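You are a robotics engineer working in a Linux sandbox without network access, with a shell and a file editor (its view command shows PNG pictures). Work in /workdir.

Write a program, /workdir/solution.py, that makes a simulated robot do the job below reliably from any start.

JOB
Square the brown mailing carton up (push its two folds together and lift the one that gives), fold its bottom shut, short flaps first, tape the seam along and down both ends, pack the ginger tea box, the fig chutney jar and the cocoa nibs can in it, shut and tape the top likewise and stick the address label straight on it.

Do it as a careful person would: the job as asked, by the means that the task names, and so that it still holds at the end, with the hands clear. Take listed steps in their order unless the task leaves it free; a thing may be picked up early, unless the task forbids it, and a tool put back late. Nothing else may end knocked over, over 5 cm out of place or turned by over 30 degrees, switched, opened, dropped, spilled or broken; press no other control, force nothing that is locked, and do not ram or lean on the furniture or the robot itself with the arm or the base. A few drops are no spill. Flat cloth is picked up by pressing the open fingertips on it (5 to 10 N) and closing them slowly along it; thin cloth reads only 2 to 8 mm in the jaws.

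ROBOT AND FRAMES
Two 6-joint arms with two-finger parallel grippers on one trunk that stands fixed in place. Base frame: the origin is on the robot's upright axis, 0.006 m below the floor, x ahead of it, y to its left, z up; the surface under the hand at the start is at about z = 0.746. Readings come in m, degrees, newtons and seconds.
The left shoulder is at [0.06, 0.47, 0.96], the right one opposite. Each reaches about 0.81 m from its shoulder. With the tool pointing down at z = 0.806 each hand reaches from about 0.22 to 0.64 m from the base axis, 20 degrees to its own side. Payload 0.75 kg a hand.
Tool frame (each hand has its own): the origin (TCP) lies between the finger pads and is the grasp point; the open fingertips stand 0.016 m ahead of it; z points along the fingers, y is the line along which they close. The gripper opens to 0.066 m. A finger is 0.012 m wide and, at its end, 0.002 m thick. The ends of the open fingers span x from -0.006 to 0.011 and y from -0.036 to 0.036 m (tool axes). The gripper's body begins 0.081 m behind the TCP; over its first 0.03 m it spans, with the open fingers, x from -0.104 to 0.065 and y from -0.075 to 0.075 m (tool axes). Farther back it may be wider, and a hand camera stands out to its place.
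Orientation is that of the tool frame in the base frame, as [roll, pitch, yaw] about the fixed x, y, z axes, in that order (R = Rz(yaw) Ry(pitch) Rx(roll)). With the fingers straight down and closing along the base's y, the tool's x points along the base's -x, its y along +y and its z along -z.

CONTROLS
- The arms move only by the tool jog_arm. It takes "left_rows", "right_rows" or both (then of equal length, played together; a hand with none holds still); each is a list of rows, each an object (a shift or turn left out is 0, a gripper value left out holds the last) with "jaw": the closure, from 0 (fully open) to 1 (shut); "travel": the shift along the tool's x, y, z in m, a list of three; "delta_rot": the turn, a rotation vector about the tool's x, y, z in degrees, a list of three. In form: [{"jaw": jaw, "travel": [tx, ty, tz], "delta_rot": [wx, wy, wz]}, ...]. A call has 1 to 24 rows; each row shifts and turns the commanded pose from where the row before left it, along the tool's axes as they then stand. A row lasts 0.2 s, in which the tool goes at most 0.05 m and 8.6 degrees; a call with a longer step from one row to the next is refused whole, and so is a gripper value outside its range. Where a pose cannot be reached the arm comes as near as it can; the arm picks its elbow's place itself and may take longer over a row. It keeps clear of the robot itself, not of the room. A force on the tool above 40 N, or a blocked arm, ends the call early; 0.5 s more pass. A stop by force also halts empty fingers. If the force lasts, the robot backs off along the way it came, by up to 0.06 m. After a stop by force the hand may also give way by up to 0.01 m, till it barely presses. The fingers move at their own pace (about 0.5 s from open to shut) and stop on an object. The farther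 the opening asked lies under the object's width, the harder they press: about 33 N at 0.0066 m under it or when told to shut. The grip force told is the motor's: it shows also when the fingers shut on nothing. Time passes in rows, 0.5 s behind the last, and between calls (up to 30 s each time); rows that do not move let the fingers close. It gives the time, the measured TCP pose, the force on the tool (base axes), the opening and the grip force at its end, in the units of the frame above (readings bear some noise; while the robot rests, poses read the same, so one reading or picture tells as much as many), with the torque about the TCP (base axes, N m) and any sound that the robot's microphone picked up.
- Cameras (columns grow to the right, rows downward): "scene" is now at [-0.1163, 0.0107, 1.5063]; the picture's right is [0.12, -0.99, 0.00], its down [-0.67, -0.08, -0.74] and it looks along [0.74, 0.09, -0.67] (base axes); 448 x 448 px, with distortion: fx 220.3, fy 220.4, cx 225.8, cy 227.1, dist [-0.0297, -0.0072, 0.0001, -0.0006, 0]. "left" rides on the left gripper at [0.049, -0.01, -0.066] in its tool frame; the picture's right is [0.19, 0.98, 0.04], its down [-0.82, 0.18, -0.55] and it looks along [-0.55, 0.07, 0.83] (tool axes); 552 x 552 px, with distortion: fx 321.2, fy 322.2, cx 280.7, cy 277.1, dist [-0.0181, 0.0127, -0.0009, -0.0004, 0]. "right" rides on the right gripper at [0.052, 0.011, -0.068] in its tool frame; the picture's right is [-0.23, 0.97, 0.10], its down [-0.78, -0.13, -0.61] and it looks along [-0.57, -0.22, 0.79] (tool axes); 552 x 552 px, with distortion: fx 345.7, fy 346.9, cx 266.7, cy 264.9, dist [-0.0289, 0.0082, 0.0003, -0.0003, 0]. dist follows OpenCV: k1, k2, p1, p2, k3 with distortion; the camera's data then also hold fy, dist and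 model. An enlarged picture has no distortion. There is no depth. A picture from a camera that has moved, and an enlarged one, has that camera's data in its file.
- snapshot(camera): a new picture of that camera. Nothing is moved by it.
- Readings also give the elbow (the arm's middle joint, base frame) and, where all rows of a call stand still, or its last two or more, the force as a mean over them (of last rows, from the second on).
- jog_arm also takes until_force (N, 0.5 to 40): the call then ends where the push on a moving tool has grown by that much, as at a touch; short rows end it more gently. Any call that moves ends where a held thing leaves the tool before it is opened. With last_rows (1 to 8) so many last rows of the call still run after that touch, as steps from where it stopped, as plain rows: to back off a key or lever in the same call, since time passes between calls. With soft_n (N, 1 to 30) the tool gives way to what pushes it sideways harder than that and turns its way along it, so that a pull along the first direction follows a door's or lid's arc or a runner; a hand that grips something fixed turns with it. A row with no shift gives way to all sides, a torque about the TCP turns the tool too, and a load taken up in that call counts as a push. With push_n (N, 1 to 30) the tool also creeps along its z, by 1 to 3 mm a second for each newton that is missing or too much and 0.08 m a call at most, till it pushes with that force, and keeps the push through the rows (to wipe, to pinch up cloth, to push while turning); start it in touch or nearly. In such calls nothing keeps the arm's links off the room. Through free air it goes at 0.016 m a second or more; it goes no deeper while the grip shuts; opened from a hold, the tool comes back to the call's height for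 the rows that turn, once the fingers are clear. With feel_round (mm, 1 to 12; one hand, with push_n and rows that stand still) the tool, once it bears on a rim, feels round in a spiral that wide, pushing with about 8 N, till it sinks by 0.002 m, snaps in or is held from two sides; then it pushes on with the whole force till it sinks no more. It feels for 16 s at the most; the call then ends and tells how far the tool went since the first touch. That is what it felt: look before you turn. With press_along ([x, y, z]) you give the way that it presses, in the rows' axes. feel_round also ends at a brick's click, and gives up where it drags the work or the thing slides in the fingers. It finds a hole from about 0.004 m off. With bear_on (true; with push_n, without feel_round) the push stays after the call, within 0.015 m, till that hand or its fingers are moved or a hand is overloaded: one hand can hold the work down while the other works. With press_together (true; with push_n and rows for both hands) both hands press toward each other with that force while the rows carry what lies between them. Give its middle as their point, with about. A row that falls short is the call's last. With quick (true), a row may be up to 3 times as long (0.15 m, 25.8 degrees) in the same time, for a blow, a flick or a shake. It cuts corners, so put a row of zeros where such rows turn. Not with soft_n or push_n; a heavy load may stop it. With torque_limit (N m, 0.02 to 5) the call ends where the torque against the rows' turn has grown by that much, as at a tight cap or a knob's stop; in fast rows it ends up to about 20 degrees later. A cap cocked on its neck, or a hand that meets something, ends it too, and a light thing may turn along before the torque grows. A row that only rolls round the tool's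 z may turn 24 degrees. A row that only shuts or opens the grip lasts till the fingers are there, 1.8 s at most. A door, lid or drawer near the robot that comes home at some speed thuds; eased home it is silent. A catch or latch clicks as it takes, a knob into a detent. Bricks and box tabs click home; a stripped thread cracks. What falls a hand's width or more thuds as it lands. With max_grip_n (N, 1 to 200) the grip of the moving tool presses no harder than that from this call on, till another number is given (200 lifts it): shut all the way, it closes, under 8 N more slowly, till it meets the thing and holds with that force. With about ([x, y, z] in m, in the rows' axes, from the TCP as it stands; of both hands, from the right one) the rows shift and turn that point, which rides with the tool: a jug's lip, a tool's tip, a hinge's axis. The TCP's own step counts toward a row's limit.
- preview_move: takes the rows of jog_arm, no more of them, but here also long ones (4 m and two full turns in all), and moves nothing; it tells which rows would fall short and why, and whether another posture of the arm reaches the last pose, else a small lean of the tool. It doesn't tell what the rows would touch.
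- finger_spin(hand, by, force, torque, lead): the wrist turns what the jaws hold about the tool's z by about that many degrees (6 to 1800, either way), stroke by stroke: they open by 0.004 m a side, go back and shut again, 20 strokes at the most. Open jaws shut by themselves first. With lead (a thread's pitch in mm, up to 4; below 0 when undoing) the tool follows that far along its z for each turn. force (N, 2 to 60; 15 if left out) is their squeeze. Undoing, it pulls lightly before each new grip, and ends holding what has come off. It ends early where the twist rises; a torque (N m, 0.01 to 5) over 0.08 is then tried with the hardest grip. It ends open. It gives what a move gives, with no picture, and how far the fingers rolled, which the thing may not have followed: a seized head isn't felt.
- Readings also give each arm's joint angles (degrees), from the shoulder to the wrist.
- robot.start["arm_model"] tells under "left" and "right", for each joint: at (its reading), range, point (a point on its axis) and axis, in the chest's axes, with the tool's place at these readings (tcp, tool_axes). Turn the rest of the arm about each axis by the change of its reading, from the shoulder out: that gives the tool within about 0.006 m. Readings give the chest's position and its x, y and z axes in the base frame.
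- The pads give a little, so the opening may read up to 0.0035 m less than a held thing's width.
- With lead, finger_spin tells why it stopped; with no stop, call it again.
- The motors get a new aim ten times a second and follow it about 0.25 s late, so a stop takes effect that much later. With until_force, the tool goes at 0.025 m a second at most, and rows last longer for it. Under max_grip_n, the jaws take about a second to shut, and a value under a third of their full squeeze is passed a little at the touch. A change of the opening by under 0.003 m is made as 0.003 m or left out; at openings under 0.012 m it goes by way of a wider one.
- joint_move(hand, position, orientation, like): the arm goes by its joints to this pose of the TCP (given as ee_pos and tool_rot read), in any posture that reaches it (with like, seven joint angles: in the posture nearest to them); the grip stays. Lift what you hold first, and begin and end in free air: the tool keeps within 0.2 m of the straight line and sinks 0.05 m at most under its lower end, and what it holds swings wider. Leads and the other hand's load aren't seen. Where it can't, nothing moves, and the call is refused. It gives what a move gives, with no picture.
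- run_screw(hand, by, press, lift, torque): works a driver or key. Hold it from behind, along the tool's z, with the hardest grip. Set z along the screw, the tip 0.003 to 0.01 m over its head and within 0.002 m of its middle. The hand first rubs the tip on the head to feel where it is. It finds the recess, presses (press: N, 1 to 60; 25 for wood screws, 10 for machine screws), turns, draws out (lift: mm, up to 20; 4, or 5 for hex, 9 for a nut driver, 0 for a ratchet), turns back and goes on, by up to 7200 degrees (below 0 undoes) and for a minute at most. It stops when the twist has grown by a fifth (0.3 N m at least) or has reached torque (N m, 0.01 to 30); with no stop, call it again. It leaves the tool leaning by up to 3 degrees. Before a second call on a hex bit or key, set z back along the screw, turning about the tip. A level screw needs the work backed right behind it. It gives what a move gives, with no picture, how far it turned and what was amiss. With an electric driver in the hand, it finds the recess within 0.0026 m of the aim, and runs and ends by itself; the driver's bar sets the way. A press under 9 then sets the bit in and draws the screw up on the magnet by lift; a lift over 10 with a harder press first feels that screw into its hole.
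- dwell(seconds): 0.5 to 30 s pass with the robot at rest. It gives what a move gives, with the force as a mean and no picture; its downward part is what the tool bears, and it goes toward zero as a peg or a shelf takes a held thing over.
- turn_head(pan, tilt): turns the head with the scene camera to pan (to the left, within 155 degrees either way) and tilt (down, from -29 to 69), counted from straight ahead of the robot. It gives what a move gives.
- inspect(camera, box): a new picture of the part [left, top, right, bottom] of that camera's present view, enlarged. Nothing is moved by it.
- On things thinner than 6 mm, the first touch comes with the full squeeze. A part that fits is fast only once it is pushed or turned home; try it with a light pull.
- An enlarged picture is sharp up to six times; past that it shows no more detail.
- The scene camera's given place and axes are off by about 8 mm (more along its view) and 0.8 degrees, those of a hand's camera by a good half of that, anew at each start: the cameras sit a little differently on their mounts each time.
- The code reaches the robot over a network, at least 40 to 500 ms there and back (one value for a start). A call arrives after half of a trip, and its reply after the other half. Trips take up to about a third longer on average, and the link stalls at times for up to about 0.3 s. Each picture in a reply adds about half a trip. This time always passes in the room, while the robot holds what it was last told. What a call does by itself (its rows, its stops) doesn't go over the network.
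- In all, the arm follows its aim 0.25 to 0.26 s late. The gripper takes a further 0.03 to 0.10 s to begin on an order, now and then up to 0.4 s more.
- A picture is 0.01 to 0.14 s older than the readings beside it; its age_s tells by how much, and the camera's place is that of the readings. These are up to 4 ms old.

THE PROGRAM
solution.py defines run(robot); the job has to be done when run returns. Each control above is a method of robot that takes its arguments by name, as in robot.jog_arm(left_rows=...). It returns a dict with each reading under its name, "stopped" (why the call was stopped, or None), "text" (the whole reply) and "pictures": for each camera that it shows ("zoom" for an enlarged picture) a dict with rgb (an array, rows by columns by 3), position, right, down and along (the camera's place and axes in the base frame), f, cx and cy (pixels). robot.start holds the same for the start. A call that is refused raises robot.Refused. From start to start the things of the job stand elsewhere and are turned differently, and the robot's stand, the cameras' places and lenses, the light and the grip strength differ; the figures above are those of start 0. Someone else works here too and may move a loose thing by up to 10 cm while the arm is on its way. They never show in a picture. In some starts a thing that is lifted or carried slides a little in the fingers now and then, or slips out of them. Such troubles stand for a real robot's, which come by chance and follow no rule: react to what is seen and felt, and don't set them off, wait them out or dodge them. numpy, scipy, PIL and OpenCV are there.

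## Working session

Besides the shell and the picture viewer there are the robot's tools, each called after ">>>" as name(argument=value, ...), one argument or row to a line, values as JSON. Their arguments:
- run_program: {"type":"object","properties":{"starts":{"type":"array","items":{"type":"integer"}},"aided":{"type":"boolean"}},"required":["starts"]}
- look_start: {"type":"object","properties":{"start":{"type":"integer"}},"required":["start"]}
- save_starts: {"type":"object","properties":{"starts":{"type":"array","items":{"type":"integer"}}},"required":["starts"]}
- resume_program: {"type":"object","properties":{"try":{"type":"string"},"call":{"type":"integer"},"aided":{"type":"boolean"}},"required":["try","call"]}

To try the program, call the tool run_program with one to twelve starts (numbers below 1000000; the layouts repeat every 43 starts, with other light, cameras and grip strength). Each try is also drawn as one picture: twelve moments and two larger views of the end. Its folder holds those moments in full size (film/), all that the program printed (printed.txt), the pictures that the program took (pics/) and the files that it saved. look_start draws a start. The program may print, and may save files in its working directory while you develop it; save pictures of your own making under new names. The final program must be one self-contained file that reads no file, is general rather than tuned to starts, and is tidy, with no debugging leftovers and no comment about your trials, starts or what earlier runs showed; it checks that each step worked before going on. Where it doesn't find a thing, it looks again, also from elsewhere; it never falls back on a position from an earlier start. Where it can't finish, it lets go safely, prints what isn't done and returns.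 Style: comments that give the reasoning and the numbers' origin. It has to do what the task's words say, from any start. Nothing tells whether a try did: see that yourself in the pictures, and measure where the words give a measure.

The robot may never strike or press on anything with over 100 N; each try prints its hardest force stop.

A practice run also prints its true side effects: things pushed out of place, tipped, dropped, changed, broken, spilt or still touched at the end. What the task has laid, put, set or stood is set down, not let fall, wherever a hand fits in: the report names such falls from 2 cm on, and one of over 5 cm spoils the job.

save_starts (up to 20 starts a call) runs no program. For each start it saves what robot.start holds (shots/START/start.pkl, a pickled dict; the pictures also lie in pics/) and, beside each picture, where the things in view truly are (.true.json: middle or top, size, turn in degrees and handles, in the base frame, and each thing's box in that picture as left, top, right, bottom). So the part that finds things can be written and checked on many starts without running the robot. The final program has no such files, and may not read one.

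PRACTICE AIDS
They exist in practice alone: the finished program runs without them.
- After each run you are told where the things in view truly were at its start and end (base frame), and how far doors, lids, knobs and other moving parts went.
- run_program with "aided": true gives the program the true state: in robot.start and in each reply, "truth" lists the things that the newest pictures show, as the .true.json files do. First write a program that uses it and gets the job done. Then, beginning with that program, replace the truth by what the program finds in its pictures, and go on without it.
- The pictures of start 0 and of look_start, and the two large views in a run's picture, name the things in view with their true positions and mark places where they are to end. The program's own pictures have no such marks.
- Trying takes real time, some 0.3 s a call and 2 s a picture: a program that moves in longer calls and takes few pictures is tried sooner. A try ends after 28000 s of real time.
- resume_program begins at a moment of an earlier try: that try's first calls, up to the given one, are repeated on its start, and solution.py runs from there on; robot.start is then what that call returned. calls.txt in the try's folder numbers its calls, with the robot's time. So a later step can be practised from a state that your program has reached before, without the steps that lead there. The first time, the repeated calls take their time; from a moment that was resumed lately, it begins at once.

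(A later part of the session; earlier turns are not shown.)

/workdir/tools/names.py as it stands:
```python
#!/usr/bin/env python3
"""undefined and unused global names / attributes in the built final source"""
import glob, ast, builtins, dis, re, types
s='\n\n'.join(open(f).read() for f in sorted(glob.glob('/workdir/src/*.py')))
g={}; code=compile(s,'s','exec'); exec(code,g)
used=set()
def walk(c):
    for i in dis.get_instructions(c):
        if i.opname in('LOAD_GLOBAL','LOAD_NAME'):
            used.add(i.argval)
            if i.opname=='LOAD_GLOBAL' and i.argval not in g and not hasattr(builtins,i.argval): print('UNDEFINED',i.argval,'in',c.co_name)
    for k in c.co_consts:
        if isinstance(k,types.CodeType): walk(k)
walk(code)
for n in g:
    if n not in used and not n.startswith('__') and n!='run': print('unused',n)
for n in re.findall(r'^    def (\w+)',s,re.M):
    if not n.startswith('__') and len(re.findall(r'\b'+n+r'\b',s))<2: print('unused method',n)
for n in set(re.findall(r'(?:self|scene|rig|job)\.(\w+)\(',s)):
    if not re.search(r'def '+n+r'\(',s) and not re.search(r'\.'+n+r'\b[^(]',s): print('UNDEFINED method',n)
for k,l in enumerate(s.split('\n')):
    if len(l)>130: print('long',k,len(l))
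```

>>> run_program(
  starts=[173,181,182,184,185,186,187,188,190,191],
  aided=true,
)

```text
start 173: the program ran to its end; ended at 1177 s after 465 calls; force stops 1, the hardest at 46 N; side effects: none; picture: runs/111_start173/film.png
truly, at the start (base frame, m): brown mailing carton middle [0.405, -0.277, 0.744], turned -91.0 degrees; ginger tea box middle [0.296, 0.013, 0.774], turned -72.0 degrees; brown mailing carton inside top [0.36, -0.277, 0.821], turned -91.0 degrees; fig chutney jar middle [0.393, -0.051, 0.775], turned -123.0 degrees; cocoa nibs can middle [0.431, 0.078, 0.78], turned -90.0 degrees; address label middle [0.521, -0.009, 0.817], turned -107.0 degrees; brown mailing carton back wall middle [0.403, -0.427, 0.753], turned to 178.0 degrees (shut 90.0, open 0.0); brown mailing carton back bottom flap middle [0.314, -0.426, 0.753], turned to 0.3 degrees (shut 90.0, open 0.0); brown mailing carton back top flap middle [0.492, -0.428, 0.753], turned to 0.0 degrees (shut 90.0, open 0.0); brown mailing carton front bottom flap middle [0.316, -0.276, 0.744], turned to 0.0 degrees (shut 90.0, open 0.0); brown mailing carton left wall middle [0.405, -0.242, 0.751], turned to 2.0 degrees (shut 90.0, open 0.0); brown mailing carton left bottom flap middle [0.32, -0.241, 0.751], turned to 0.0 degrees (shut 90.0, open 0.0); brown mailing carton front top flap middle [0.494, -0.278, 0.744], turned to 0.0 degrees (shut 90.0, open 0.0); brown mailing carton left top flap middle [0.49, -0.243, 0.751], turned to 0.0 degrees (shut 90.0, open 0.0); red tape gun middle [0.357, -0.644, 0.771], turned -59.0 degrees; label feeder middle [0.546, -0.017, 0.78], turned -107.0 degrees
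truly, at the end (base frame, m): brown mailing carton middle [0.42, -0.194, 0.795], turned -75.0 degrees; ginger tea box middle [0.371, -0.234, 0.78], turned 2.0 degrees; fig chutney jar middle [0.295, -0.205, 0.781], turned 150.0 degrees; cocoa nibs can middle [0.352, -0.168, 0.787], turned -97.0 degrees; address label middle [0.33, -0.219, 0.847], turned -161.0 degrees; red tape gun middle [0.356, -0.648, 0.771], turned -62.0 degrees
truly, parts that move: brown mailing carton back wall turns from 90 (shut) to 0 (open) degrees: 178 at the start, 48.1 to 178 on the way, 90.7 at the end; brown mailing carton back bottom flap turns from 90 (shut) to 0 (open) degrees: 0.3 at the start, 0.3 to 90.3 on the way, 90 at the end; brown mailing carton back top flap turns from 90 (shut) to 0 (open) degrees: 0 at the start, -1.4 to 90.3 on the way, 90.2 at the end; brown mailing carton front bottom flap turns from 90 (shut) to 0 (open) degrees: 0 at the start, 0 to 90.3 on the way, 90 at the end; brown mailing carton left wall turns from 90 (shut) to 0 (open) degrees: 2 at the start, 2 to 131.9 on the way, 89.3 at the end; brown mailing carton left bottom flap turns from 90 (shut) to 0 (open) degrees: 0 at the start, 0 to 93 on the way, 89.7 at the end; brown mailing carton front top flap turns from 90 (shut) to 0 (open) degrees: 0 at the start, -0.9 to 90.3 on the way, 90.2 at the end; brown mailing carton left top flap turns from 90 (shut) to 0 (open) degrees: 0 at the start, 0 to 90.6 on the way, 89.9 at the end
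TROUBLE n=108 square_up make_room clear bring pick grip: the jaws did not close on the fig chutney jar
Trying again, as the jaws did not close on the fig chutney jar.
Trying again, as a move was stopped: stopped in row 1 (right hand): the force on the tool passed its limit at 46 N (the readings are from after the stop); the commanded pose is now the measured one.
The end

start 181: the program ran to its end; ended at 1197 s after 453 calls; force stops 0; side effects: none; picture: runs/111_start181/film.png
truly, at the start (base frame, m): brown mailing carton middle [0.479, -0.203, 0.749], turned -89.0 degrees; ginger tea box middle [0.266, 0.028, 0.778], turned 115.0 degrees; brown mailing carton inside top [0.434, -0.204, 0.826], turned -89.0 degrees; fig chutney jar middle [0.346, 0.07, 0.78], turned -51.0 degrees; cocoa nibs can middle [0.354, 0.16, 0.783], turned -92.0 degrees; address label middle [0.511, 0.117, 0.822], turned -47.0 degrees; brown mailing carton left bottom flap middle [0.393, -0.169, 0.755], turned to 0.0 degrees (shut 90.0, open 0.0); brown mailing carton front bottom flap middle [0.39, -0.205, 0.749], turned to 0.0 degrees (shut 90.0, open 0.0); label feeder middle [0.53, 0.135, 0.785], turned -47.0 degrees; brown mailing carton left wall middle [0.478, -0.168, 0.755], turned to 2.0 degrees (shut 90.0, open 0.0); brown mailing carton back bottom flap middle [0.393, -0.355, 0.758], turned to 0.0 degrees (shut 90.0, open 0.0); brown mailing carton back wall middle [0.482, -0.353, 0.758], turned to 178.0 degrees (shut 90.0, open 0.0); brown mailing carton left top flap middle [0.563, -0.166, 0.755], turned to 0.0 degrees (shut 90.0, open 0.0); brown mailing carton front top flap middle [0.567, -0.201, 0.749], turned to 0.0 degrees (shut 90.0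, open 0.0); brown mailing carton back top flap middle [0.571, -0.351, 0.758], turned to 0.0 degrees (shut 90.0, open 0.0)
truly, at the end (base frame, m): brown mailing carton middle [0.433, -0.188, 0.799], turned -73.0 degrees; fig chutney jar middle [0.31, -0.203, 0.786], turned 137.0 degrees; cocoa nibs can middle [0.36, -0.165, 0.79], turned -99.0 degrees; address label middle [0.339, -0.213, 0.852], turned -161.0 degrees
truly, parts that move: brown mailing carton left bottom flap turns from 90 (shut) to 0 (open) degrees: 0 at the start, 0 to 96.4 on the way, 89.7 at the end; brown mailing carton front bottom flap turns from 90 (shut) to 0 (open) degrees: 0 at the start, 0 to 90.5 on the way, 90 at the end; brown mailing carton left wall turns from 90 (shut) to 0 (open) degrees: 2 at the start, 2 to 133.9 on the way, 89.9 at the end; brown mailing carton back bottom flap turns from 90 (shut) to 0 (open) degrees: 0 at the start, 0 to 90.3 on the way, 90 at the end; brown mailing carton back wall turns from 90 (shut) to 0 (open) degrees: 178 at the start, 46.1 to 178 on the way, 90.1 at the end; brown mailing carton left top flap turns from 90 (shut) to 0 (open) degrees: 0 at the start, 0 to 95.8 on the way, 89.9 at the end; brown mailing carton front top flap turns from 90 (shut) to 0 (open) degrees: 0 at the start, 0 to 90.3 on the way, 90.2 at the end; brown mailing carton back top flap turns from 90 (shut) to 0 (open) degrees: 0 at the start, -0.3 to 90.7 on the way, 90.2 at the end
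The end

start 182: the program ran to its end; ended at 1310 s after 452 calls; force stops 0; side effects: none; picture: runs/111_start182/film.png
truly, at the start (base frame, m): brown mailing carton middle [0.456, -0.216, 0.75], turned -102.0 degrees; ginger tea box middle [0.284, -0.028, 0.778], turned -121.0 degrees; brown mailing carton inside top [0.412, -0.206, 0.827], turned -102.0 degrees; fig chutney jar middle [0.372, 0.014, 0.782], turned -98.0 degrees; cocoa nibs can middle [0.399, 0.091, 0.785], turned -113.0 degrees; address label middle [0.505, 0.065, 0.824], turned -98.0 degrees; label feeder middle [0.531, 0.062, 0.786], turned -98.0 degrees; brown mailing carton left bottom flap middle [0.38, -0.164, 0.757], turned to 0.0 degrees (shut 90.0, open 0.0); brown mailing carton back bottom flap middle [0.338, -0.344, 0.76], turned to 0.0 degrees (shut 90.0, open 0.0); brown mailing carton front bottom flap middle [0.369, -0.197, 0.75], turned to 0.0 degrees (shut 90.0, open 0.0); brown mailing carton left wall middle [0.463, -0.181, 0.757], turned to 2.0 degrees (shut 90.0, open 0.0); brown mailing carton back wall middle [0.425, -0.362, 0.76], turned to 178.0 degrees (shut 90.0, open 0.0); brown mailing carton left top flap middle [0.546, -0.199, 0.757], turned to 0.0 degrees (shut 90.0, open 0.0); brown mailing carton back top flap middle [0.512, -0.381, 0.76], turned to 0.0 degrees (shut 90.0, open 0.0); brown mailing carton front top flap middle [0.543, -0.234, 0.75], turned to 0.0 degrees (shut 90.0, open 0.0)
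truly, at the end (base frame, m): brown mailing carton middle [0.419, -0.185, 0.801], turned -75.0 degrees; ginger tea box middle [0.369, -0.225, 0.784], turned -177.0 degrees; fig chutney jar middle [0.294, -0.192, 0.788], turned -60.0 degrees; cocoa nibs can middle [0.35, -0.153, 0.792], turned -1.0 degrees; address label middle [0.327, -0.21, 0.854], turned -163.0 degrees; red tape gun middle [0.397, -0.589, 0.778], turned -30.0 degrees
truly, parts that move: brown mailing carton left bottom flap turns from 90 (shut) to 0 (open) degrees: 0 at the start, 0 to 95.4 on the way, 89.7 at the end; brown mailing carton back bottom flap turns from 90 (shut) to 0 (open) degrees: 0 at the start, 0 to 90.3 on the way, 90 at the end; brown mailing carton front bottom flap turns from 90 (shut) to 0 (open) degrees: 0 at the start, 0 to 90.3 on the way, 90 at the end; brown mailing carton left wall turns from 90 (shut) to 0 (open) degrees: 2 at the start, 2 to 135 on the way, 89.8 at the end; brown mailing carton back wall turns from 90 (shut) to 0 (open) degrees: 178 at the start, 45 to 178 on the way, 90.2 at the end; brown mailing carton left top flap turns from 90 (shut) to 0 (open) degrees: 0 at the start, 0 to 96.5 on the way, 89.9 at the end; brown mailing carton back top flap turns from 90 (shut) to 0 (open) degrees: 0 at the start, -1.5 to 90.3 on the way, 90.2 at the end; brown mailing carton front top flap turns from 90 (shut) to 0 (open) degrees: 0 at the start, 0 to 90.3 on the way, 90.2 at the end
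TROUBLE n=183 tape: the gun has slid out to the fingertips
Trying again, as the gun has slid out to the fingertips.
The end

start 184: the program ran to its end; ended at 1098 s after 451 calls; force stops 0; side effects: none; picture: runs/111_start184/film.png
truly, at the start (base frame, m): ginger tea box middle [0.256, -0.047, 0.764], turned -100.0 degrees; brown mailing carton inside top [0.32, -0.299, 0.811], turned -117.0 degrees; fig chutney jar middle [0.384, -0.118, 0.766], turned -82.0 degrees; cocoa nibs can middle [0.393, 0.036, 0.767], turned -140.0 degrees; address label middle [0.536, -0.073, 0.808], turned -88.0 degrees; brown mailing carton back wall middle [0.291, -0.453, 0.743], turned to 178.0 degrees (shut 90.0, open 0.0); brown mailing carton back bottom flap middle [0.212, -0.412, 0.743], turned to 0.0 degrees (shut 90.0, open 0.0); brown mailing carton back top flap middle [0.37, -0.493, 0.743], turned to 0.0 degrees (shut 90.0, open 0.0); brown mailing carton front bottom flap middle [0.28, -0.279, 0.734], turned to 0.0 degrees (shut 90.0, open 0.0); brown mailing carton left wall middle [0.375, -0.288, 0.741], turned to 2.0 degrees (shut 90.0, open 0.0); label feeder middle [0.562, -0.072, 0.77], turned -88.0 degrees; brown mailing carton left bottom flap middle [0.3, -0.249, 0.741], turned to 0.0 degrees (shut 90.0, open 0.0); brown mailing carton front top flap middle [0.438, -0.36, 0.734], turned to 0.0 degrees (shut 90.0, open 0.0); brown mailing carton left top flap middle [0.451, -0.327, 0.741], turned to 0.0 degrees (shut 90.0, open 0.0); red tape gun middle [0.335, -0.728, 0.762], turned -10.0 degrees; carton leaflet middle [0.669, -0.396, 0.865], turned -106.0 degrees
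truly, at the end (base frame, m): brown mailing carton middle [0.416, -0.195, 0.785], turned -75.0 degrees; fig chutney jar middle [0.295, -0.202, 0.771], turned 41.0 degrees; cocoa nibs can middle [0.346, -0.163, 0.774], turned -118.0 degrees; address label middle [0.323, -0.221, 0.837], turned -162.0 degrees; red tape gun middle [0.337, -0.724, 0.762], turned -12.0 degrees
truly, parts that move: brown mailing carton back wall turns from 90 (shut) to 0 (open) degrees: 178 at the start, 46 to 178 on the way, 90.1 at the end; brown mailing carton back bottom flap turns from 90 (shut) to 0 (open) degrees: 0 at the start, 0 to 90.3 on the way, 90 at the end; brown mailing carton back top flap turns from 90 (shut) to 0 (open) degrees: 0 at the start, -0.4 to 91 on the way, 90.2 at the end; brown mailing carton front bottom flap turns from 90 (shut) to 0 (open) degrees: 0 at the start, 0 to 90.3 on the way, 90 at the end; brown mailing carton left wall turns from 90 (shut) to 0 (open) degrees: 2 at the start, 2 to 134 on the way, 89.9 at the end; brown mailing carton left bottom flap turns from 90 (shut) to 0 (open) degrees: 0 at the start, 0 to 98.2 on the way, 89.7 at the end; brown mailing carton front top flap turns from 90 (shut) to 0 (open) degrees: 0 at the start, -0.3 to 90.3 on the way, 90.2 at the end; brown mailing carton left top flap turns from 90 (shut) to 0 (open) degrees: 0 at the start, 0 to 100.1 on the way, 89.9 at the end
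TROUBLE n=90 square_up make_room clear bring pick hover enter: the left hand has no room or no reach for its way
Trying again, as the left hand has no room or no reach for its way.
The end

start 185: the program ran to its end; ended at 1326 s after 493 calls; force stops 0; side effects: none; picture: runs/111_start185/film.png
truly, at the start (base frame, m): brown mailing carton middle [0.471, -0.221, 0.749], turned -104.0 degrees; ginger tea box middle [0.244, 0.085, 0.779], turned -78.0 degrees; brown mailing carton inside top [0.428, -0.211, 0.825], turned -104.0 degrees; fig chutney jar middle [0.371, -0.006, 0.78], turned -87.0 degrees; cocoa nibs can middle [0.335, 0.126, 0.786], turned -60.0 degrees; address label middle [0.485, 0.119, 0.822], turned -91.0 degrees; label feeder middle [0.511, 0.119, 0.784], turned -91.0 degrees; brown mailing carton back bottom flap middle [0.349, -0.346, 0.758], turned to 0.0 degrees (shut 90.0, open 0.0); brown mailing carton front bottom flap middle [0.385, -0.2, 0.749], turned to 0.0 degrees (shut 90.0, open 0.0); brown mailing carton left bottom flap middle [0.397, -0.167, 0.755], turned to 0.0 degrees (shut 90.0, open 0.0); brown mailing carton back wall middle [0.435, -0.367, 0.758], turned to 178.0 degrees (shut 90.0, open 0.0); brown mailing carton left wall middle [0.479, -0.187, 0.755], turned to 2.0 degrees (shut 90.0, open 0.0); brown mailing carton back top flap middle [0.522, -0.388, 0.758], turned to 0.0 degrees (shut 90.0, open 0.0); brown mailing carton left top flap middle [0.562, -0.207, 0.755], turned to 0.0 degrees (shut 90.0, open 0.0); brown mailing carton front top flap middle [0.557, -0.242, 0.749], turned to 0.0 degrees (shut 90.0, open 0.0)
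truly, at the end (base frame, m): brown mailing carton middle [0.434, -0.185, 0.799], turned -73.0 degrees; ginger tea box middle [0.379, -0.229, 0.785], turned 1.0 degrees; fig chutney jar middle [0.312, -0.195, 0.786], turned 126.0 degrees; cocoa nibs can middle [0.366, -0.157, 0.793], turned -38.0 degrees; address label middle [0.346, -0.214, 0.852], turned -163.0 degrees; red tape gun middle [0.501, -0.579, 0.776], turned -10.0 degrees
truly, parts that move: brown mailing carton back bottom flap turns from 90 (shut) to 0 (open) degrees: 0 at the start, 0 to 90.3 on the way, 90 at the end; brown mailing carton front bottom flap turns from 90 (shut) to 0 (open) degrees: 0 at the start, 0 to 90.8 on the way, 90 at the end; brown mailing carton left bottom flap turns from 90 (shut) to 0 (open) degrees: 0 at the start, 0 to 99.5 on the way, 89.7 at the end; brown mailing carton back wall turns from 90 (shut) to 0 (open) degrees: 178 at the start, 49.7 to 178 on the way, 90.4 at the end; brown mailing carton left wall turns from 90 (shut) to 0 (open) degrees: 2 at the start, 2 to 130.3 on the way, 89.6 at the end; brown mailing carton back top flap turns from 90 (shut) to 0 (open) degrees: 0 at the start, -0.3 to 90.5 on the way, 90.2 at the end; brown mailing carton left top flap turns from 90 (shut) to 0 (open) degrees: 0 at the start, 0 to 92.7 on the way, 89.9 at the end; brown mailing carton front top flap turns from 90 (shut) to 0 (open) degrees: 0 at the start, 0 to 90.3 on the way, 90.2 at the end
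TROUBLE n=237 tape: the tape does not run along the seam and down both ends
Trying again, as the tape does not run along the seam and down both ends.
The end

start 186: the program ran to its end; ended at 1210 s after 446 calls; force stops 0; side effects: none; picture: runs/111_start186/film.png
truly, at the start (base frame, m): brown mailing carton middle [0.476, -0.149, 0.742], turned -69.0 degrees; ginger tea box middle [0.321, 0.067, 0.77], turned -168.0 degrees; brown mailing carton inside top [0.434, -0.165, 0.818], turned -69.0 degrees; fig chutney jar middle [0.41, 0.032, 0.773], turned -95.0 degrees; cocoa nibs can middle [0.371, 0.179, 0.777], turned -88.0 degrees; address label middle [0.518, 0.138, 0.815], turned -51.0 degrees; brown mailing carton back bottom flap middle [0.447, -0.321, 0.751], turned to 0.0 degrees (shut 90.0, open 0.0); brown mailing carton front bottom flap middle [0.393, -0.181, 0.742], turned to 0.0 degrees (shut 90.0, open 0.0); brown mailing carton left bottom flap middle [0.384, -0.147, 0.748], turned to 0.0 degrees (shut 90.0, open 0.0); brown mailing carton back wall middle [0.53, -0.289, 0.751], turned to 178.0 degrees (shut 90.0, open 0.0); brown mailing carton left wall middle [0.463, -0.116, 0.748], turned to 2.0 degrees (shut 90.0, open 0.0); brown mailing carton back top flap middle [0.613, -0.257, 0.751], turned to 0.0 degrees (shut 90.0, open 0.0); brown mailing carton front top flap middle [0.559, -0.117, 0.742], turned to 0.0 degrees (shut 90.0, open 0.0); brown mailing carton left top flap middle [0.542, -0.086, 0.748], turned to 0.0 degrees (shut 90.0, open 0.0); label feeder middle [0.539, 0.154, 0.777], turned -51.0 degrees; carton leaflet middle [0.788, -0.16, 0.873], turned -87.0 degrees
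truly, at the end (base frame, m): brown mailing carton middle [0.449, -0.19, 0.792], turned -72.0 degrees; ginger tea box middle [0.402, -0.237, 0.777], turned 4.0 degrees; brown mailing carton inside top [0.376, -0.214, 0.748], turned -72.0 degrees; fig chutney jar middle [0.333, -0.209, 0.778], turned 32.0 degrees; cocoa nibs can middle [0.382, -0.167, 0.784], turned 151.0 degrees; address label middle [0.359, -0.229, 0.845], turned -163.0 degrees; red tape gun middle [0.552, -0.591, 0.769], turned 80.0 degrees
truly, parts that move: brown mailing carton back bottom flap turns from 90 (shut) to 0 (open) degrees: 0 at the start, -1.5 to 90.3 on the way, 90 at the end; brown mailing carton front bottom flap turns from 90 (shut) to 0 (open) degrees: 0 at the start, -1.5 to 90.5 on the way, 90 at the end; brown mailing carton left bottom flap turns from 90 (shut) to 0 (open) degrees: 0 at the start, 0 to 95.5 on the way, 89.7 at the end; brown mailing carton back wall turns from 90 (shut) to 0 (open) degrees: 178 at the start, 50.1 to 178 on the way, 92.1 at the end; brown mailing carton left wall turns from 90 (shut) to 0 (open) degrees: 2 at the start, 2 to 129.9 on the way, 87.9 at the end; brown mailing carton back top flap turns from 90 (shut) to 0 (open) degrees: 0 at the start, 0 to 90.3 on the way, 90.2 at the end; brown mailing carton front top flap turns from 90 (shut) to 0 (open) degrees: 0 at the start, 0 to 90.3 on the way, 90.2 at the end; brown mailing carton left top flap turns from 90 (shut) to 0 (open) degrees: 0 at the start, 0 to 90.5 on the way, 89.9 at the end
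The end

start 187: the program ran to its end; ended at 1298 s after 512 calls; force stops 0; side effects: none; picture: runs/111_start187/film.png
truly, at the start (base frame, m): brown mailing carton middle [0.38, -0.234, 0.745], turned -98.0 degrees; ginger tea box middle [0.264, 0.061, 0.772], turned -89.0 degrees; brown mailing carton inside top [0.335, -0.228, 0.822], turned -98.0 degrees; fig chutney jar middle [0.365, 0.007, 0.776], turned -82.0 degrees; cocoa nibs can middle [0.34, 0.11, 0.781], turned -89.0 degrees; address label middle [0.498, 0.045, 0.818], turned -118.0 degrees; label feeder middle [0.521, 0.032, 0.781], turned -118.0 degrees; brown mailing carton left bottom flap middle [0.3, -0.188, 0.751], turned to 0.0 degrees (shut 90.0, open 0.0); brown mailing carton left wall middle [0.384, -0.199, 0.751], turned to 2.0 degrees (shut 90.0, open 0.0); brown mailing carton front bottom flap middle [0.292, -0.222, 0.745], turned to 0.0 degrees (shut 90.0, open 0.0); brown mailing carton back bottom flap middle [0.271, -0.37, 0.754], turned to 0.0 degrees (shut 90.0, open 0.0); brown mailing carton back wall middle [0.359, -0.382, 0.754], turned to 178.0 degrees (shut 90.0, open 0.0); brown mailing carton left top flap middle [0.469, -0.211, 0.751], turned to 0.0 degrees (shut 90.0, open 0.0); brown mailing carton front top flap middle [0.468, -0.246, 0.745], turned to 0.0 degrees (shut 90.0, open 0.0); brown mailing carton back top flap middle [0.447, -0.395, 0.754], turned to 0.0 degrees (shut 90.0, open 0.0); carton leaflet middle [0.648, -0.298, 0.876], turned -97.0 degrees
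truly, at the end (base frame, m): brown mailing carton middle [0.435, -0.187, 0.796], turned -70.0 degrees; ginger tea box middle [0.389, -0.234, 0.779], turned 8.0 degrees; fig chutney jar middle [0.314, -0.209, 0.782], turned -130.0 degrees; cocoa nibs can middle [0.362, -0.166, 0.788], turned -59.0 degrees; address label middle [0.347, -0.222, 0.848], turned -159.0 degrees; red tape gun middle [0.298, -0.705, 0.772], turned -66.0 degrees
truly, parts that move: brown mailing carton left bottom flap turns from 90 (shut) to 0 (open) degrees: 0 at the start, 0 to 95.4 on the way, 89.7 at the end; brown mailing carton left wall turns from 90 (shut) to 0 (open) degrees: 2 at the start, 2 to 134.6 on the way, 89.8 at the end; brown mailing carton front bottom flap turns from 90 (shut) to 0 (open) degrees: 0 at the start, 0 to 90.3 on the way, 90 at the end; brown mailing carton back bottom flap turns from 90 (shut) to 0 (open) degrees: 0 at the start, 0 to 90.3 on the way, 90 at the end; brown mailing carton back wall turns from 90 (shut) to 0 (open) degrees: 178 at the start, 45.4 to 178 on the way, 90.2 at the end; brown mailing carton left top flap turns from 90 (shut) to 0 (open) degrees: 0 at the start, 0 to 92.4 on the way, 89.9 at the end; brown mailing carton front top flap turns from 90 (shut) to 0 (open) degrees: 0 at the start, 0 to 90.3 on the way, 90.2 at the end; brown mailing carton back top flap turns from 90 (shut) to 0 (open) degrees: 0 at the start, -0.2 to 90.3 on the way, 90.2 at the end
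TROUBLE n=290 pack bring pick trace _logged_play play: a move was stopped: stopped in row 8 (left hand): the held thing left the tool; the commanded pose is now the measured one
Trying again, as a move was stopped: stopped in row 8 (left hand): the held thing left the tool; the commanded pose is now the measured one.
The end

start 188: the program ran to its end; ended at 1372 s after 501 calls; force stops 0; side effects: none; picture: runs/111_start188/film.png
truly, at the start (base frame, m): brown mailing carton middle [0.44, -0.133, 0.739], turned -101.0 degrees; ginger tea box middle [0.271, 0.129, 0.766], turned -34.0 degrees; brown mailing carton inside top [0.396, -0.124, 0.815], turned -101.0 degrees; fig chutney jar middle [0.41, 0.119, 0.77], turned -80.0 degrees; cocoa nibs can middle [0.339, 0.207, 0.77], turned -114.0 degrees; address label middle [0.537, 0.135, 0.812], turned -70.0 degrees; brown mailing carton back bottom flap middle [0.324, -0.263, 0.748], turned to 0.0 degrees (shut 90.0, open 0.0); brown mailing carton back wall middle [0.412, -0.28, 0.748], turned to 178.0 degrees (shut 90.0, open 0.0); brown mailing carton front bottom flap middle [0.352, -0.116, 0.739], turned to 0.0 degrees (shut 90.0, open 0.0); brown mailing carton left bottom flap middle [0.363, -0.082, 0.745], turned to 0.0 degrees (shut 90.0, open 0.0); brown mailing carton left wall middle [0.446, -0.098, 0.745], turned to 2.0 degrees (shut 90.0, open 0.0); brown mailing carton back top flap middle [0.499, -0.296, 0.748], turned to 0.0 degrees (shut 90.0, open 0.0); brown mailing carton front top flap middle [0.527, -0.149, 0.739], turned to 0.0 degrees (shut 90.0, open 0.0); brown mailing carton left top flap middle [0.53, -0.114, 0.745], turned to 0.0 degrees (shut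 90.0, open 0.0); label feeder middle [0.561, 0.144, 0.774], turned -70.0 degrees; carton leaflet middle [0.695, -0.222, 0.87], turned -92.0 degrees
truly, at the end (base frame, m): brown mailing carton middle [0.437, -0.185, 0.789], turned -74.0 degrees; ginger tea box middle [0.386, -0.231, 0.772], turned 4.0 degrees; fig chutney jar middle [0.314, -0.199, 0.776], turned 44.0 degrees; cocoa nibs can middle [0.365, -0.162, 0.777], turned -122.0 degrees; address label middle [0.344, -0.214, 0.842], turned -164.0 degrees; red tape gun middle [0.428, -0.572, 0.766], turned -36.0 degrees
truly, parts that move: brown mailing carton back bottom flap turns from 90 (shut) to 0 (open) degrees: 0 at the start, -1.5 to 90.3 on the way, 90 at the end; brown mailing carton back wall turns from 90 (shut) to 0 (open) degrees: 178 at the start, 50.5 to 178 on the way, 92.4 at the end; brown mailing carton front bottom flap turns from 90 (shut) to 0 (open) degrees: 0 at the start, -0.8 to 90.4 on the way, 90 at the end; brown mailing carton left bottom flap turns from 90 (shut) to 0 (open) degrees: 0 at the start, 0 to 95.3 on the way, 89.7 at the end; brown mailing carton left wall turns from 90 (shut) to 0 (open) degrees: 2 at the start, 2 to 129.5 on the way, 87.6 at the end; brown mailing carton back top flap turns from 90 (shut) to 0 (open) degrees: 0 at the start, -0.5 to 90.4 on the way, 90.2 at the end; brown mailing carton front top flap turns from 90 (shut) to 0 (open) degrees: 0 at the start, -0.3 to 90.3 on the way, 90.2 at the end; brown mailing carton left top flap turns from 90 (shut) to 0 (open) degrees: 0 at the start, 0 to 95.5 on the way, 89.9 at the end
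TROUBLE n=364 tape lay_strip: the tape does not stick
Trying again, as the tape does not stick.
TROUBLE n=403 tape lay_strip: the tape does not stick
Trying again, as the tape does not stick.
The end

start 190: the program ran to its end; ended at 1488 s after 567 calls; force stops 0; side effects: none; picture: runs/111_start190/film.png
truly, at the start (base frame, m): brown mailing carton middle [0.461, -0.124, 0.733], turned -82.0 degrees; ginger tea box middle [0.249, 0.167, 0.76], turned -53.0 degrees; brown mailing carton inside top [0.417, -0.13, 0.809], turned -82.0 degrees; fig chutney jar middle [0.386, 0.117, 0.764], turned -69.0 degrees; cocoa nibs can middle [0.36, 0.197, 0.769], turned -66.0 degrees; address label middle [0.468, 0.205, 0.806], turned -74.0 degrees; brown mailing carton front bottom flap middle [0.373, -0.137, 0.733], turned to 0.0 degrees (shut 90.0, open 0.0); brown mailing carton left bottom flap middle [0.372, -0.101, 0.739], turned to 0.0 degrees (shut 90.0, open 0.0); brown mailing carton back bottom flap middle [0.395, -0.285, 0.742], turned to 0.0 degrees (shut 90.0, open 0.0); brown mailing carton left wall middle [0.456, -0.089, 0.739], turned to 2.0 degrees (shut 90.0, open 0.0); brown mailing carton back wall middle [0.483, -0.272, 0.742], turned to 178.0 degrees (shut 90.0, open 0.0); brown mailing carton left top flap middle [0.54, -0.077, 0.739], turned to 0.0 degrees (shut 90.0, open 0.0); brown mailing carton front top flap middle [0.549, -0.111, 0.733], turned to 0.0 degrees (shut 90.0, open 0.0); brown mailing carton back top flap middle [0.571, -0.259, 0.742], turned to 0.0 degrees (shut 90.0, open 0.0); label feeder middle [0.493, 0.212, 0.768], turned -74.0 degrees; red tape gun middle [0.521, -0.445, 0.76], turned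 14.0 degrees
truly, at the end (base frame, m): brown mailing carton middle [0.457, -0.168, 0.783], turned -68.0 degrees; ginger tea box middle [0.411, -0.218, 0.766], turned -172.0 degrees; fig chutney jar middle [0.339, -0.192, 0.77], turned 91.0 degrees; cocoa nibs can middle [0.388, -0.162, 0.775], turned -37.0 degrees; address label middle [0.368, -0.208, 0.836], turned -158.0 degrees; label feeder middle [0.493, 0.212, 0.768], turned -74.0 degrees
truly, parts that move: brown mailing carton front bottom flap turns from 90 (shut) to 0 (open) degrees: 0 at the start, 0 to 90.3 on the way, 90 at the end; brown mailing carton left bottom flap turns from 90 (shut) to 0 (open) degrees: 0 at the start, 0 to 92.7 on the way, 89.7 at the end; brown mailing carton back bottom flap turns from 90 (shut) to 0 (open) degrees: 0 at the start, 0 to 90.3 on the way, 90 at the end; brown mailing carton left wall turns from 90 (shut) to 0 (open) degrees: 2 at the start, 2 to 128.6 on the way, 88.9 at the end; brown mailing carton back wall turns from 90 (shut) to 0 (open) degrees: 178 at the start, 51.4 to 178 on the way, 91.1 at the end; brown mailing carton left top flap turns from 90 (shut) to 0 (open) degrees: 0 at the start, 0 to 95.6 on the way, 89.9 at the end; brown mailing carton front top flap turns from 90 (shut) to 0 (open) degrees: 0 at the start, -0.1 to 90.3 on the way, 90.2 at the end; brown mailing carton back top flap turns from 90 (shut) to 0 (open) degrees: 0 at the start, -3.6 to 90.8 on the way, 90.2 at the end
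TROUBLE n=215 tape lay_strip: the tape does not stick
Trying again, as the tape does not stick.
TROUBLE n=262 tape lay_strip: the tape does not stick
Trying again, as the tape does not stick.
TROUBLE n=468 tape lay_strip: the tape does not stick
Trying again, as the tape does not stick.
The end

start 191: the program ran to its end; ended at 888 s after 357 calls; force stops 0; side effects: parcel back bottom is still touched; parcel front bottom is still touched; parcel gun is still touched; picture: runs/111_start191/film.png
truly, at the start (base frame, m): brown mailing carton middle [0.461, -0.109, 0.746], turned -83.0 degrees; ginger tea box middle [0.222, 0.075, 0.772], turned -75.0 degrees; brown mailing carton inside top [0.417, -0.115, 0.823], turned -83.0 degrees; fig chutney jar middle [0.374, 0.06, 0.777], turned -68.0 degrees; cocoa nibs can middle [0.301, 0.202, 0.78], turned -50.0 degrees; address label middle [0.461, 0.185, 0.819], turned -83.0 degrees; brown mailing carton back bottom flap middle [0.393, -0.269, 0.755], turned to 0.0 degrees (shut 90.0, open 0.0); brown mailing carton back wall middle [0.481, -0.257, 0.755], turned to 178.0 degrees (shut 90.0, open 0.0); brown mailing carton front bottom flap middle [0.373, -0.12, 0.746], turned to 0.0 degrees (shut 90.0, open 0.0); brown mailing carton left bottom flap middle [0.373, -0.085, 0.752], turned to 0.0 degrees (shut 90.0, open 0.0); brown mailing carton left wall middle [0.457, -0.074, 0.752], turned to 2.0 degrees (shut 90.0, open 0.0); label feeder middle [0.487, 0.189, 0.782], turned -83.0 degrees; brown mailing carton back top flap middle [0.569, -0.246, 0.755], turned to 0.0 degrees (shut 90.0, open 0.0); brown mailing carton front top flap middle [0.549, -0.097, 0.746], turned to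 0.0 degrees (shut 90.0, open 0.0); brown mailing carton left top flap middle [0.541, -0.063, 0.752], turned to 0.0 degrees (shut 90.0, open 0.0); red tape gun middle [0.491, -0.475, 0.773], turned 48.0 degrees
truly, at the end (base frame, m): brown mailing carton middle [0.243, -0.228, 0.871], turned -81.0 degrees; ginger tea box middle [0.297, 0.237, 0.772], turned -108.0 degrees; brown mailing carton inside top [0.319, -0.216, 0.915], turned -81.0 degrees; fig chutney jar middle [0.514, -0.603, 0.777], turned -114.0 degrees; cocoa nibs can middle [0.518, 0.076, 0.78], turned -29.0 degrees; address label middle [0.461, 0.185, 0.819], turned -83.0 degrees; brown mailing carton left bottom flap middle [0.307, -0.143, 0.917], turned to 90.0 degrees (shut 90.0, open 0.0); red tape gun middle [0.4, -0.501, 1.038], turned 109.0 degrees; brown mailing carton back bottom flap middle [0.357, -0.21, 0.921], turned to 90.3 degrees (shut 90.0, open 0.0); brown mailing carton left wall middle [0.301, -0.105, 0.871], turned to 89.9 degrees (shut 90.0, open 0.0); brown mailing carton front bottom flap middle [0.281, -0.222, 0.921], turned to 90.1 degrees (shut 90.0, open 0.0); brown mailing carton back wall middle [0.395, -0.203, 0.871], turned to 90.1 degrees (shut 90.0, open 0.0); brown mailing carton right bottom flap middle [0.331, -0.288, 0.917], turned to 90.0 degrees (shut 90.0, open 0.0); brown mailing carton left top flap middle [0.301, -0.105, 0.786], turned to -0.0 degrees (shut 90.0, open 0.0); brown mailing carton front top flap middle [0.244, -0.228, 0.782], turned to 1.4 degrees (shut 90.0, open 0.0); label feeder middle [0.487, 0.189, 0.782], turned -83.0 degrees
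truly, parts that move: brown mailing carton back bottom flap turns from 90 (shut) to 0 (open) degrees: 0 at the start, 0 to 90.3 on the way, 90.3 at the end; brown mailing carton back wall turns from 90 (shut) to 0 (open) degrees: 178 at the start, 50.9 to 178 on the way, 90.1 at the end; brown mailing carton front bottom flap turns from 90 (shut) to 0 (open) degrees: 0 at the start, 0 to 90.7 on the way, 90.1 at the end; brown mailing carton left bottom flap turns from 90 (shut) to 0 (open) degrees: 0 at the start, 0 to 95.9 on the way, 90 at the end; brown mailing carton left wall turns from 90 (shut) to 0 (open) degrees: 2 at the start, 2 to 129.1 on the way, 89.9 at the end; brown mailing carton back top flap turns from 90 (shut) to 0 (open) degrees: 0 at the start, -0.1 to 2.9 on the way, 0.5 at the end; brown mailing carton front top flap turns from 90 (shut) to 0 (open) degrees: 0 at the start, 0 to 4 on the way, 1.4 at the end; brown mailing carton left top flap turns from 90 (shut) to 0 (open) degrees: 0 at the start, 0 to 0 on the way, -0 at the end
TROUBLE n=228 tape lay_strip enter: the right hand has no room or no reach for its way
Trying again, as the right hand has no room or no reach for its way.
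TROUBLE n=266 tape lay_strip enter: the right hand has no room or no reach for its way
Trying again, as the right hand has no room or no reach for its way.
TROUBLE n=293 tape lay_strip enter: the right hand has no room or no reach for its way
Trying again, as the right hand has no room or no reach for its way.
TROUBLE n=330 tape lay_strip enter: the right hand has no room or no reach for its way
Trying again, as the right hand has no room or no reach for its way.
TROUBLE n=357 tape lay_strip enter: the right hand has no room or no reach for its way
Stopped in 4 tape the bottom
```

```bash
cd /workdir && ls && ls runs | tail -15 && wc src/*.py && cat tools/mk.sh
```

```text
__pycache__
dev
old
pics
runs
shots
solution.py
src
start0
study
tools
110_start178
110_start179
110_start180
110_start183
110_start189
111_start173
111_start181
111_start182
111_start184
111_start185
111_start186
111_start187
111_start188
111_start190
111_start191
   144    563   4142 src/1_geometry.py
   351   2457  18471 src/2_arms.py
   168   1195   9890 src/3_pictures.py
   194   1281   8570 src/4_things.py
   117    926   6704 src/5_calibration.py
   208   1327  11314 src/6_scene.py
   280   2462  15281 src/7_ways.py
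   161   1200   9310 src/8_plan.py
   557   3187  29337 src/9_job.py
  2180  14598 113019 total
#!/bin/bash
# mk.sh [dev script] [checkpoint]: builds solution.py; without arguments the final program
cd /workdir; python3 - "$@" <<'P'
import sys,glob,base64,zlib
s='\n\n'.join(open(f).read().strip('\n')+'\n' for f in sorted(glob.glob('src/*.py')))
if len(sys.argv)>1:
    s+=open('dev/dev.py').read()
    if len(sys.argv)>2: s+="\nSTATE=%r\n"%base64.b64encode(zlib.compress(open(sys.argv[2],'rb').read())).decode()
    s+=open(sys.argv[1]).read()
open('solution.py','w').write(s)
P
python3 -m py_compile solution.py
tools/names.py
```

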